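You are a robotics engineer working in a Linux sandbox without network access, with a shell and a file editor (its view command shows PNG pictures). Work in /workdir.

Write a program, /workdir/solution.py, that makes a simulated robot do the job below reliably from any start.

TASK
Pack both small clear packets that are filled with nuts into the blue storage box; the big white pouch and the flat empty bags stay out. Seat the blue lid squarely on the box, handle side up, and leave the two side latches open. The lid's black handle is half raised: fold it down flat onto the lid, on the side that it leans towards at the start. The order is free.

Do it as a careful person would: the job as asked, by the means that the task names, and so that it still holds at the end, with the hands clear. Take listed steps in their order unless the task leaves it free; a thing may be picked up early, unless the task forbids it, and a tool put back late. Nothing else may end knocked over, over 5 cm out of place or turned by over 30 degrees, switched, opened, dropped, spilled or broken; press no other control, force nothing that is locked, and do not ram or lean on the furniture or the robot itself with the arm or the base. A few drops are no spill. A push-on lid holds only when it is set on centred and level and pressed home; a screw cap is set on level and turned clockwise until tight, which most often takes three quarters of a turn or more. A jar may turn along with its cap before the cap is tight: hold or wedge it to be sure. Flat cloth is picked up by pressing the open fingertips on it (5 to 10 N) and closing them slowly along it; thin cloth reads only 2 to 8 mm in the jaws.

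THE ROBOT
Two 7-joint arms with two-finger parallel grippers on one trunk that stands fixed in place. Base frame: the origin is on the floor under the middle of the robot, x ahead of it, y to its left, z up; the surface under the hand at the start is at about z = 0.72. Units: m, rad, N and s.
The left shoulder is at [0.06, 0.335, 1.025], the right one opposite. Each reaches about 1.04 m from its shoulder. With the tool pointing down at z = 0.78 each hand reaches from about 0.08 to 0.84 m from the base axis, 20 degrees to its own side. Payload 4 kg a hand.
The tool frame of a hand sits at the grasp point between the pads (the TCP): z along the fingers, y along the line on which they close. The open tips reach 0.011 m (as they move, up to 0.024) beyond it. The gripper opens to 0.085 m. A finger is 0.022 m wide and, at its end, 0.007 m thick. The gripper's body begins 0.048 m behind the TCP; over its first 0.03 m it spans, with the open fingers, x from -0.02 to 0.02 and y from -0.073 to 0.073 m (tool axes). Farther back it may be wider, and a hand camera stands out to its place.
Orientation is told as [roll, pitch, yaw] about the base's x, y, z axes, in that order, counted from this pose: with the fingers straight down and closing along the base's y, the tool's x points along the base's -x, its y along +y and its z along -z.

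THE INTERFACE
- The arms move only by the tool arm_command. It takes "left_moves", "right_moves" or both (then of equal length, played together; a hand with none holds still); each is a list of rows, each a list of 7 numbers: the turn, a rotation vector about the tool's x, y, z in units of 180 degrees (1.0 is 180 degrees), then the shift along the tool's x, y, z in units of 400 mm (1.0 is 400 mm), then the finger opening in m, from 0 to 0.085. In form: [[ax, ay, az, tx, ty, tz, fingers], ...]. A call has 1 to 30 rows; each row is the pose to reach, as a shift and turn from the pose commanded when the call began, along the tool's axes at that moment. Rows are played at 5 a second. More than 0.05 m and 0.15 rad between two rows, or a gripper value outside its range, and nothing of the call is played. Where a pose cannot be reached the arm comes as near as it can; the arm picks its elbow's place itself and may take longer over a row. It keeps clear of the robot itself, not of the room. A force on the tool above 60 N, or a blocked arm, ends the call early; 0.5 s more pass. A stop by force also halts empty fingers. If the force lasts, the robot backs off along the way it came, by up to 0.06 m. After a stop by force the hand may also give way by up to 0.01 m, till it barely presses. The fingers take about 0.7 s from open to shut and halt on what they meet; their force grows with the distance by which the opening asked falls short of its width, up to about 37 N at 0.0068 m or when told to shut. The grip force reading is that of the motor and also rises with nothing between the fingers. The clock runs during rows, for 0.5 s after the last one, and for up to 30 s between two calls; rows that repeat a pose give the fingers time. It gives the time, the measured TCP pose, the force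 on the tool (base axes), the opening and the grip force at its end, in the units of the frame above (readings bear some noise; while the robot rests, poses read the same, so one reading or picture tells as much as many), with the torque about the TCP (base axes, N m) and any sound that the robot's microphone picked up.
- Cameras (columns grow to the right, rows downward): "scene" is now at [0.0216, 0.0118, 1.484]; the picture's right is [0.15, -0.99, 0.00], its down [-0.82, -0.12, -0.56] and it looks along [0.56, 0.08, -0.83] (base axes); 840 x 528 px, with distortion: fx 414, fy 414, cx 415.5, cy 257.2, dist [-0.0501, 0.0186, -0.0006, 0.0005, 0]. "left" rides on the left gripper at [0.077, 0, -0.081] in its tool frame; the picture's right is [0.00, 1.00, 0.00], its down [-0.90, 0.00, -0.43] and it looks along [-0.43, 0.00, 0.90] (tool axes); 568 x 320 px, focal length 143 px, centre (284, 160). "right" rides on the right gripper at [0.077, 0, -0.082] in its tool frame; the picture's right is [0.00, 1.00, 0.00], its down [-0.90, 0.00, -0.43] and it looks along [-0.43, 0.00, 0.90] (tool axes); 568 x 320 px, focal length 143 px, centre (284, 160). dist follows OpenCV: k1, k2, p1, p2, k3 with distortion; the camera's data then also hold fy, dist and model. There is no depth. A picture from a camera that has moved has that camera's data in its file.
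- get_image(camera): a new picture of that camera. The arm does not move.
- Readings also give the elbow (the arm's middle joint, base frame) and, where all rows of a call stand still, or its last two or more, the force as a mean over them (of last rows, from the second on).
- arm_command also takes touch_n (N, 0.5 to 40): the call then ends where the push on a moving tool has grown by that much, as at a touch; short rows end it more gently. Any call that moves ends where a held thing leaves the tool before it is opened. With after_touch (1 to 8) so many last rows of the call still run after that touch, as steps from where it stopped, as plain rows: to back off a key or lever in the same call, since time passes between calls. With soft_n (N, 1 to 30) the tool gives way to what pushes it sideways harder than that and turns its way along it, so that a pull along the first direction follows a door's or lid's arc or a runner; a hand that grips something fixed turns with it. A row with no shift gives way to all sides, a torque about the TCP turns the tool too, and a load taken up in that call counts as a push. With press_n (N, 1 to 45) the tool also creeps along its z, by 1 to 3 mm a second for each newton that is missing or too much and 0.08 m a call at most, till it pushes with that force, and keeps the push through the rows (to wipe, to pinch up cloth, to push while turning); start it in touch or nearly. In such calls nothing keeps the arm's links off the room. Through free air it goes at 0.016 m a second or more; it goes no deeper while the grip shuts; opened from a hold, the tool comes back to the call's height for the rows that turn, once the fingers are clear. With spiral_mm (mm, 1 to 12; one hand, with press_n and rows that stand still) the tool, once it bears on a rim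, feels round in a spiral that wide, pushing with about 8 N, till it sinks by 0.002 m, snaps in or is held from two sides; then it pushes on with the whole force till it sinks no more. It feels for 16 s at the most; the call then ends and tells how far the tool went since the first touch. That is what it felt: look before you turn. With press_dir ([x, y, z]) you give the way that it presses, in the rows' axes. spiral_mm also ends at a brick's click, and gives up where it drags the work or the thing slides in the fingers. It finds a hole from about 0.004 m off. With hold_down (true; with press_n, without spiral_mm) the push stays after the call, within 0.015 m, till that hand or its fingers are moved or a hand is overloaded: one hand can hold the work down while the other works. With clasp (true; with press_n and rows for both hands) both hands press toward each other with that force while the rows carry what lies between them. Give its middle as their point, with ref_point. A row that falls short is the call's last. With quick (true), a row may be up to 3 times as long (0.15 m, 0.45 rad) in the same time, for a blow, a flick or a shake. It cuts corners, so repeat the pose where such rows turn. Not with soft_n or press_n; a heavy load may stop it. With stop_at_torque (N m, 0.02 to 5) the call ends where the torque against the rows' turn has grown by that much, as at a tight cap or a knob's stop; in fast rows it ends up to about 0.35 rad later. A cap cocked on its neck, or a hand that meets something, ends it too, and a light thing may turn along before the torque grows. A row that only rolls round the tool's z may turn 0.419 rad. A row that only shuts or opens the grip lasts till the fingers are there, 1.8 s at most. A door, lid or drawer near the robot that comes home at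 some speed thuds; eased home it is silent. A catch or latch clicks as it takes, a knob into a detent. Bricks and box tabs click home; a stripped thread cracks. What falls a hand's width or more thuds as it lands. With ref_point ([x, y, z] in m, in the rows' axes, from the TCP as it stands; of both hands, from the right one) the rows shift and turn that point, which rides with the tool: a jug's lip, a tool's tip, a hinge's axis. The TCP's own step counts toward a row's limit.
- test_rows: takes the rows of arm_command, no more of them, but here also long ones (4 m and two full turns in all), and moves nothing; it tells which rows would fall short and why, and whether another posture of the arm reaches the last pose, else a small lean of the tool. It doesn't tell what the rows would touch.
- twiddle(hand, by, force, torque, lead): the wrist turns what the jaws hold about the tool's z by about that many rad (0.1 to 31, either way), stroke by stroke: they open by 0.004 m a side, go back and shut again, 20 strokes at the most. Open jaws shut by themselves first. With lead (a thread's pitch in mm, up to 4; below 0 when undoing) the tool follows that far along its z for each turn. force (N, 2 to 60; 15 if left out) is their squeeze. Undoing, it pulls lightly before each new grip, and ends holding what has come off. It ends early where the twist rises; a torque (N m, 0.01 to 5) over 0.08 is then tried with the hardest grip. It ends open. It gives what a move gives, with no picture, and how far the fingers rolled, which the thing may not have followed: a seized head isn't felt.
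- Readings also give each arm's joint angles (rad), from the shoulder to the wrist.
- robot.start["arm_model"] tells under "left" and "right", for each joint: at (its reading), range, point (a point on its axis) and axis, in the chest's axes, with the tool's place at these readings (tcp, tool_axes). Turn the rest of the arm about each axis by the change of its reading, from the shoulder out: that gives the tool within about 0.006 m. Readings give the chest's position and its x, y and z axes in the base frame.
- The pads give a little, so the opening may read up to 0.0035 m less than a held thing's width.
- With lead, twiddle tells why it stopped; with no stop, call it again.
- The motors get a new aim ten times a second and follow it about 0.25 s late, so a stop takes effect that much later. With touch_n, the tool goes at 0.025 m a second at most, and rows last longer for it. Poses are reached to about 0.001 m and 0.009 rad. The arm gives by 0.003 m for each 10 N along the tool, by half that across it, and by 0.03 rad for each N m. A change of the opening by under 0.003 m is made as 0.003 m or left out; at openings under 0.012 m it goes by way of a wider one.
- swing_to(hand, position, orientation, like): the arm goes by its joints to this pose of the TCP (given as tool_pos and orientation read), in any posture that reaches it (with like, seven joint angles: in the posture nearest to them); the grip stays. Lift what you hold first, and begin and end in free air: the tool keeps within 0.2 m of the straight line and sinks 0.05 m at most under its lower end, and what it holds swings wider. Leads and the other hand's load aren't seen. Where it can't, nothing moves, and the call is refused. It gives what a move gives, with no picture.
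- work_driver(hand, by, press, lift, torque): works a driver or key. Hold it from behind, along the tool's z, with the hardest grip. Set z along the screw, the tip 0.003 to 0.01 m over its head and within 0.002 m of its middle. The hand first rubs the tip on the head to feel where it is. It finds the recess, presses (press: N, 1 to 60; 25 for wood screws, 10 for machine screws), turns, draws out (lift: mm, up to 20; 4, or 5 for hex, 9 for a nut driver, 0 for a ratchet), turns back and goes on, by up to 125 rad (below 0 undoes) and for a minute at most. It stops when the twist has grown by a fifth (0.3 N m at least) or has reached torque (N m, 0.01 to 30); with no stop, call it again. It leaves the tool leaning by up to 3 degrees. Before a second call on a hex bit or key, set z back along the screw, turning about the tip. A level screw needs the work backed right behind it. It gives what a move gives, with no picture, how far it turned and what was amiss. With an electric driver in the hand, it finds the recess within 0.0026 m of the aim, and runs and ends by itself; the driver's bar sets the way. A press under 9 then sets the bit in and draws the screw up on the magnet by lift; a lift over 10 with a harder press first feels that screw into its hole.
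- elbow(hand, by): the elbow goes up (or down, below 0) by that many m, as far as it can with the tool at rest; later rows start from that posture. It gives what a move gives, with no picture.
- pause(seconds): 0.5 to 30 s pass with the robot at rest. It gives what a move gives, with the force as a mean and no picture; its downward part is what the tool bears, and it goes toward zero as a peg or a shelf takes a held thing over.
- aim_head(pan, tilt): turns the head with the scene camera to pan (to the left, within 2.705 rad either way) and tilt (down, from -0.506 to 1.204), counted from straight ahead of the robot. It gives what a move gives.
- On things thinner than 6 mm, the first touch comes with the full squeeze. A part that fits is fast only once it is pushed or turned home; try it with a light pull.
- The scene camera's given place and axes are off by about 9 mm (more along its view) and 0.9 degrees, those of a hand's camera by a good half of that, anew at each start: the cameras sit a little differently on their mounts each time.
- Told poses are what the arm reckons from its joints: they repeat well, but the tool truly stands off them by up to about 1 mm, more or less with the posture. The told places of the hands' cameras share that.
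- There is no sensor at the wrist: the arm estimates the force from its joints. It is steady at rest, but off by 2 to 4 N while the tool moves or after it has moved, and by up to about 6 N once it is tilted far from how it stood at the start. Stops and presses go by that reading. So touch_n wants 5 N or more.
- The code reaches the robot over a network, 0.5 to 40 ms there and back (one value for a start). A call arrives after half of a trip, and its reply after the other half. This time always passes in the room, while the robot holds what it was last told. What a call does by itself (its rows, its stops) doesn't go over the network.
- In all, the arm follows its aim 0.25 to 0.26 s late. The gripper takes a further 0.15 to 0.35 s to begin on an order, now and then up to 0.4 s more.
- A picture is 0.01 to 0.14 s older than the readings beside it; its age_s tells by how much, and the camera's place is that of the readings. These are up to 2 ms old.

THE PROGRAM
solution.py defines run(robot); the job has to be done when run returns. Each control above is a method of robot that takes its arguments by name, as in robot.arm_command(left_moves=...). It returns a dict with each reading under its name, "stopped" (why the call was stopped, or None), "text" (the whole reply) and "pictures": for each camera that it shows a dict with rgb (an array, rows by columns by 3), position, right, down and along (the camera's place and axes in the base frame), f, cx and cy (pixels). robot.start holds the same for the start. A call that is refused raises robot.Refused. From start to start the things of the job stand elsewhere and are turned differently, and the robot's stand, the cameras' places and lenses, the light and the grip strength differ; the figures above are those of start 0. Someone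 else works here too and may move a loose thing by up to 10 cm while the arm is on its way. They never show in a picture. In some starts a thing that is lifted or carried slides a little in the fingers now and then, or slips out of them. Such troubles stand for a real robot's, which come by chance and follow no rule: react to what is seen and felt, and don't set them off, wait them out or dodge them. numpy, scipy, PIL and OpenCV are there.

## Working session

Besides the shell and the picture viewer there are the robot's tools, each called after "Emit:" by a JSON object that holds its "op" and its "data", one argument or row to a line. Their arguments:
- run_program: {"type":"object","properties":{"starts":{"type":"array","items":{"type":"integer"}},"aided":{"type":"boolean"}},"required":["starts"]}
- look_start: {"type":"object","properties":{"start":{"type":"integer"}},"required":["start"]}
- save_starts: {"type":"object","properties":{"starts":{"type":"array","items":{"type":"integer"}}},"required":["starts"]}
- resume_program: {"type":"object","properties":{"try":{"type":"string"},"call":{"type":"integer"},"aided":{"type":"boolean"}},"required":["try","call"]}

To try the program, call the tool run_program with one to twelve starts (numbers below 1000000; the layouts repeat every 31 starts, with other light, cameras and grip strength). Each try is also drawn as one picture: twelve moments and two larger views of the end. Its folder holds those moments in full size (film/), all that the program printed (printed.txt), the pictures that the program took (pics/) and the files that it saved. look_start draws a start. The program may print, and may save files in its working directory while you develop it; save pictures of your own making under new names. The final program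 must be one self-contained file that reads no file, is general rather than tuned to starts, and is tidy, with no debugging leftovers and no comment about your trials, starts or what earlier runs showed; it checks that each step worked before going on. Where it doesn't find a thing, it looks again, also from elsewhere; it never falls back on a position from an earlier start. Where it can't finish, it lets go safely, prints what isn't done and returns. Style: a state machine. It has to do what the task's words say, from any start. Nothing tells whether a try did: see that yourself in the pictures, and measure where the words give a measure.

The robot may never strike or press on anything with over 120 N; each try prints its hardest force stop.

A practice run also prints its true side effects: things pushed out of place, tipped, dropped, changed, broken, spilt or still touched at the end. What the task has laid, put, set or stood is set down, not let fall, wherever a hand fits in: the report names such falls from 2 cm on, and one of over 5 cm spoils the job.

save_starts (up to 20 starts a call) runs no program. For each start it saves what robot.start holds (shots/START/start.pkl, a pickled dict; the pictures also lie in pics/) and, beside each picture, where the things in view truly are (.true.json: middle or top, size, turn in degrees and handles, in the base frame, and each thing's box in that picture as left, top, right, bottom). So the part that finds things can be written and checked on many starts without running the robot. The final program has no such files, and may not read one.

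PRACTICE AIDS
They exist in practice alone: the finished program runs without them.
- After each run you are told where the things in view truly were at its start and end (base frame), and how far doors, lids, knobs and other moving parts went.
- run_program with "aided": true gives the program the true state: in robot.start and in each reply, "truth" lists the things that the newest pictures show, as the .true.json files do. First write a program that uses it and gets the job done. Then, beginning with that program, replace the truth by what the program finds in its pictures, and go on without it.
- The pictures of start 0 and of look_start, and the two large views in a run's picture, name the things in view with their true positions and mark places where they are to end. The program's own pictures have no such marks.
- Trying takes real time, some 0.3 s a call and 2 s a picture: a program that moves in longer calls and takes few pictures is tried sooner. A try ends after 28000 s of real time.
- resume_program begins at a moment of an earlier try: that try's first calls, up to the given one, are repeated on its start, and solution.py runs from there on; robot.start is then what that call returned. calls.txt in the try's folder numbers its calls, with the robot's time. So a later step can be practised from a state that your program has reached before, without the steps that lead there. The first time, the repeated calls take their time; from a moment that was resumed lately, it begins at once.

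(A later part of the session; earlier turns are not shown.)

View /tmp/chk130.png

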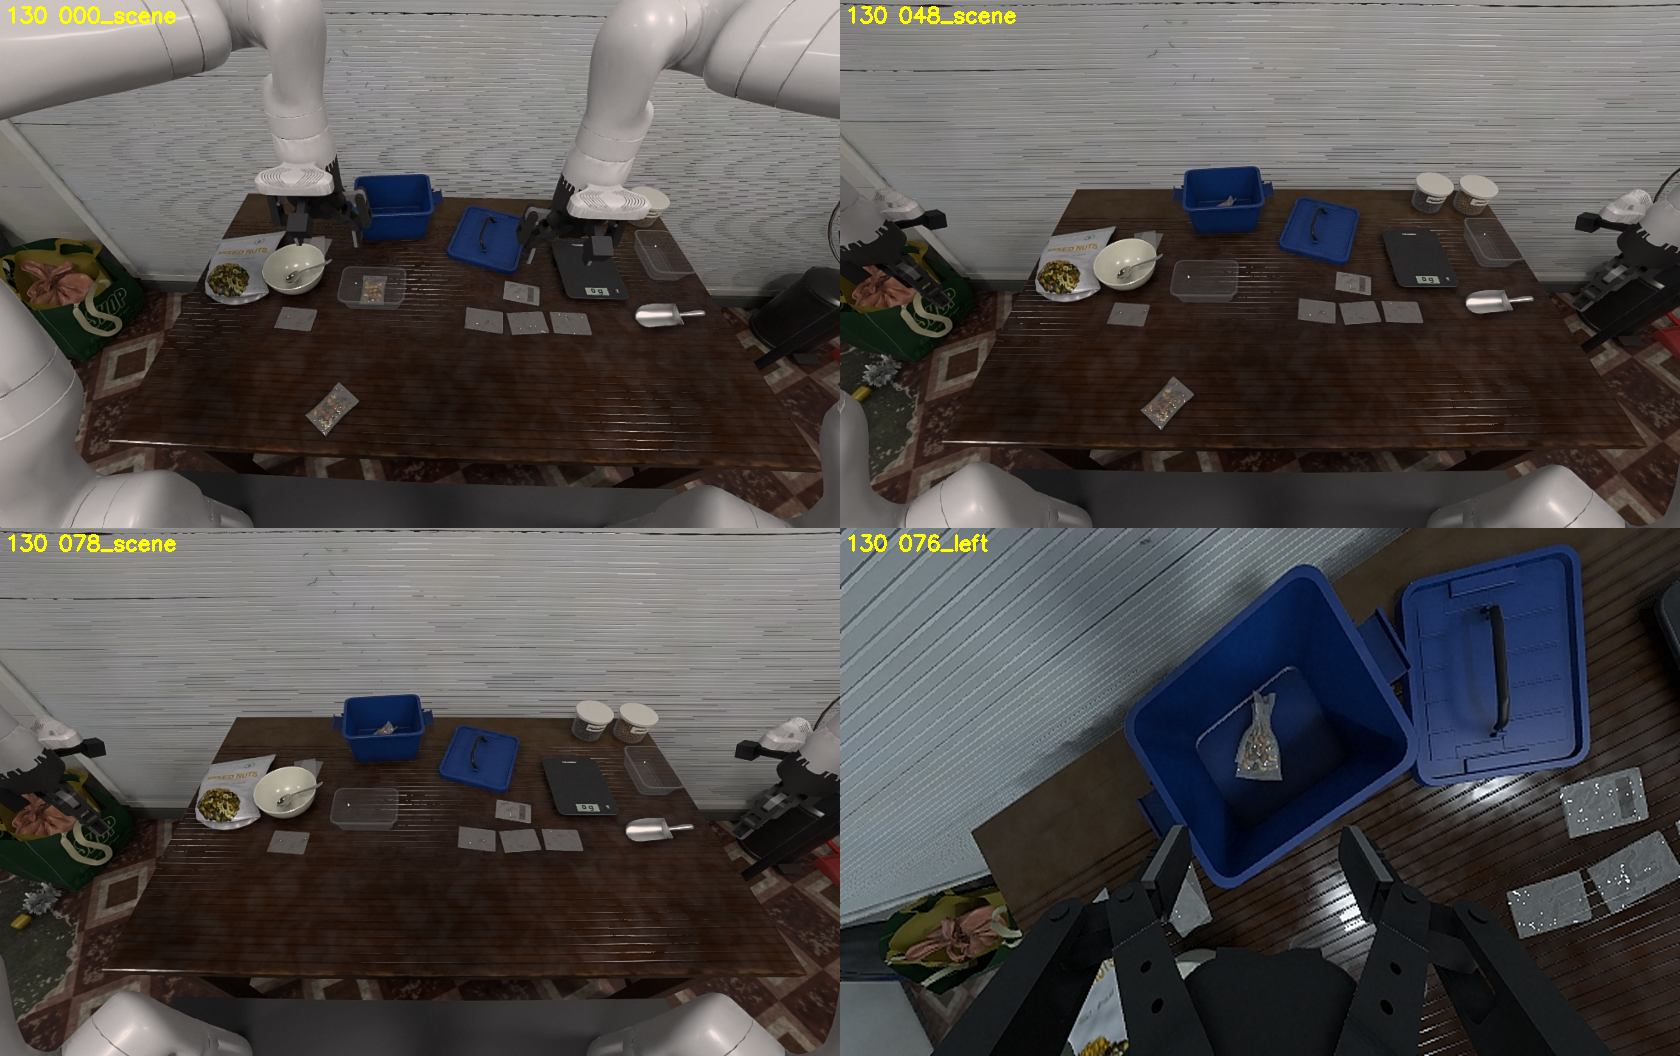

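View /tmp/chk134.png

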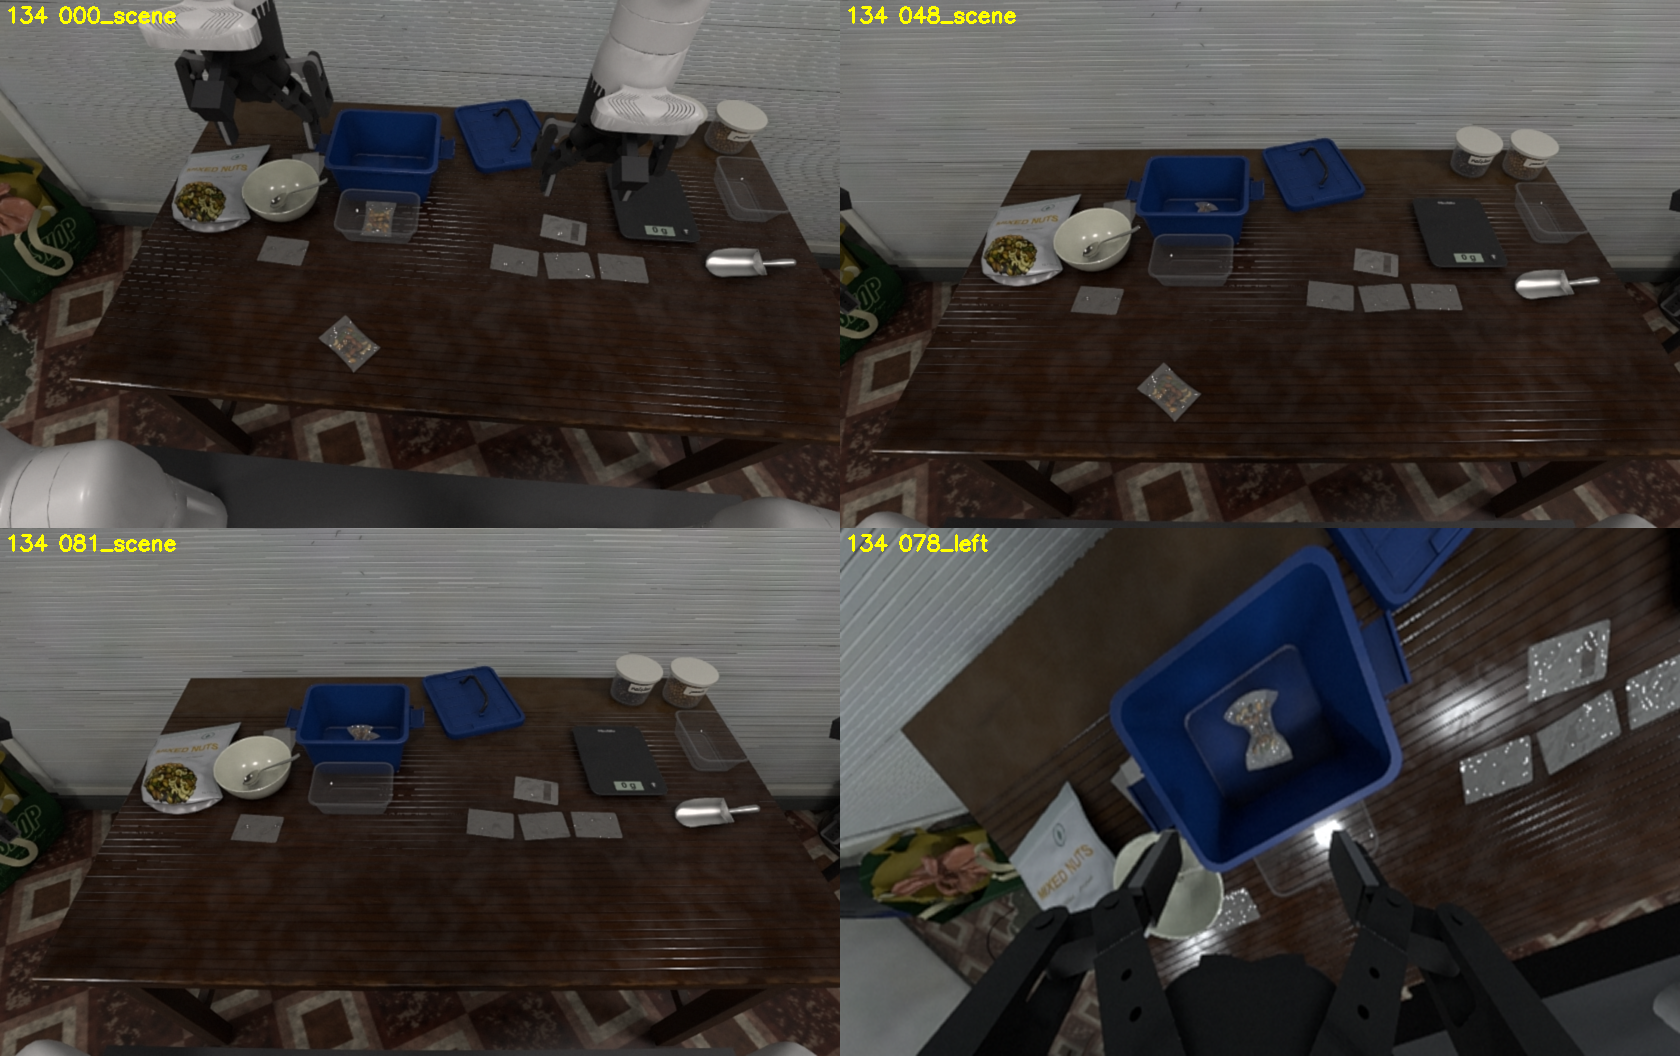

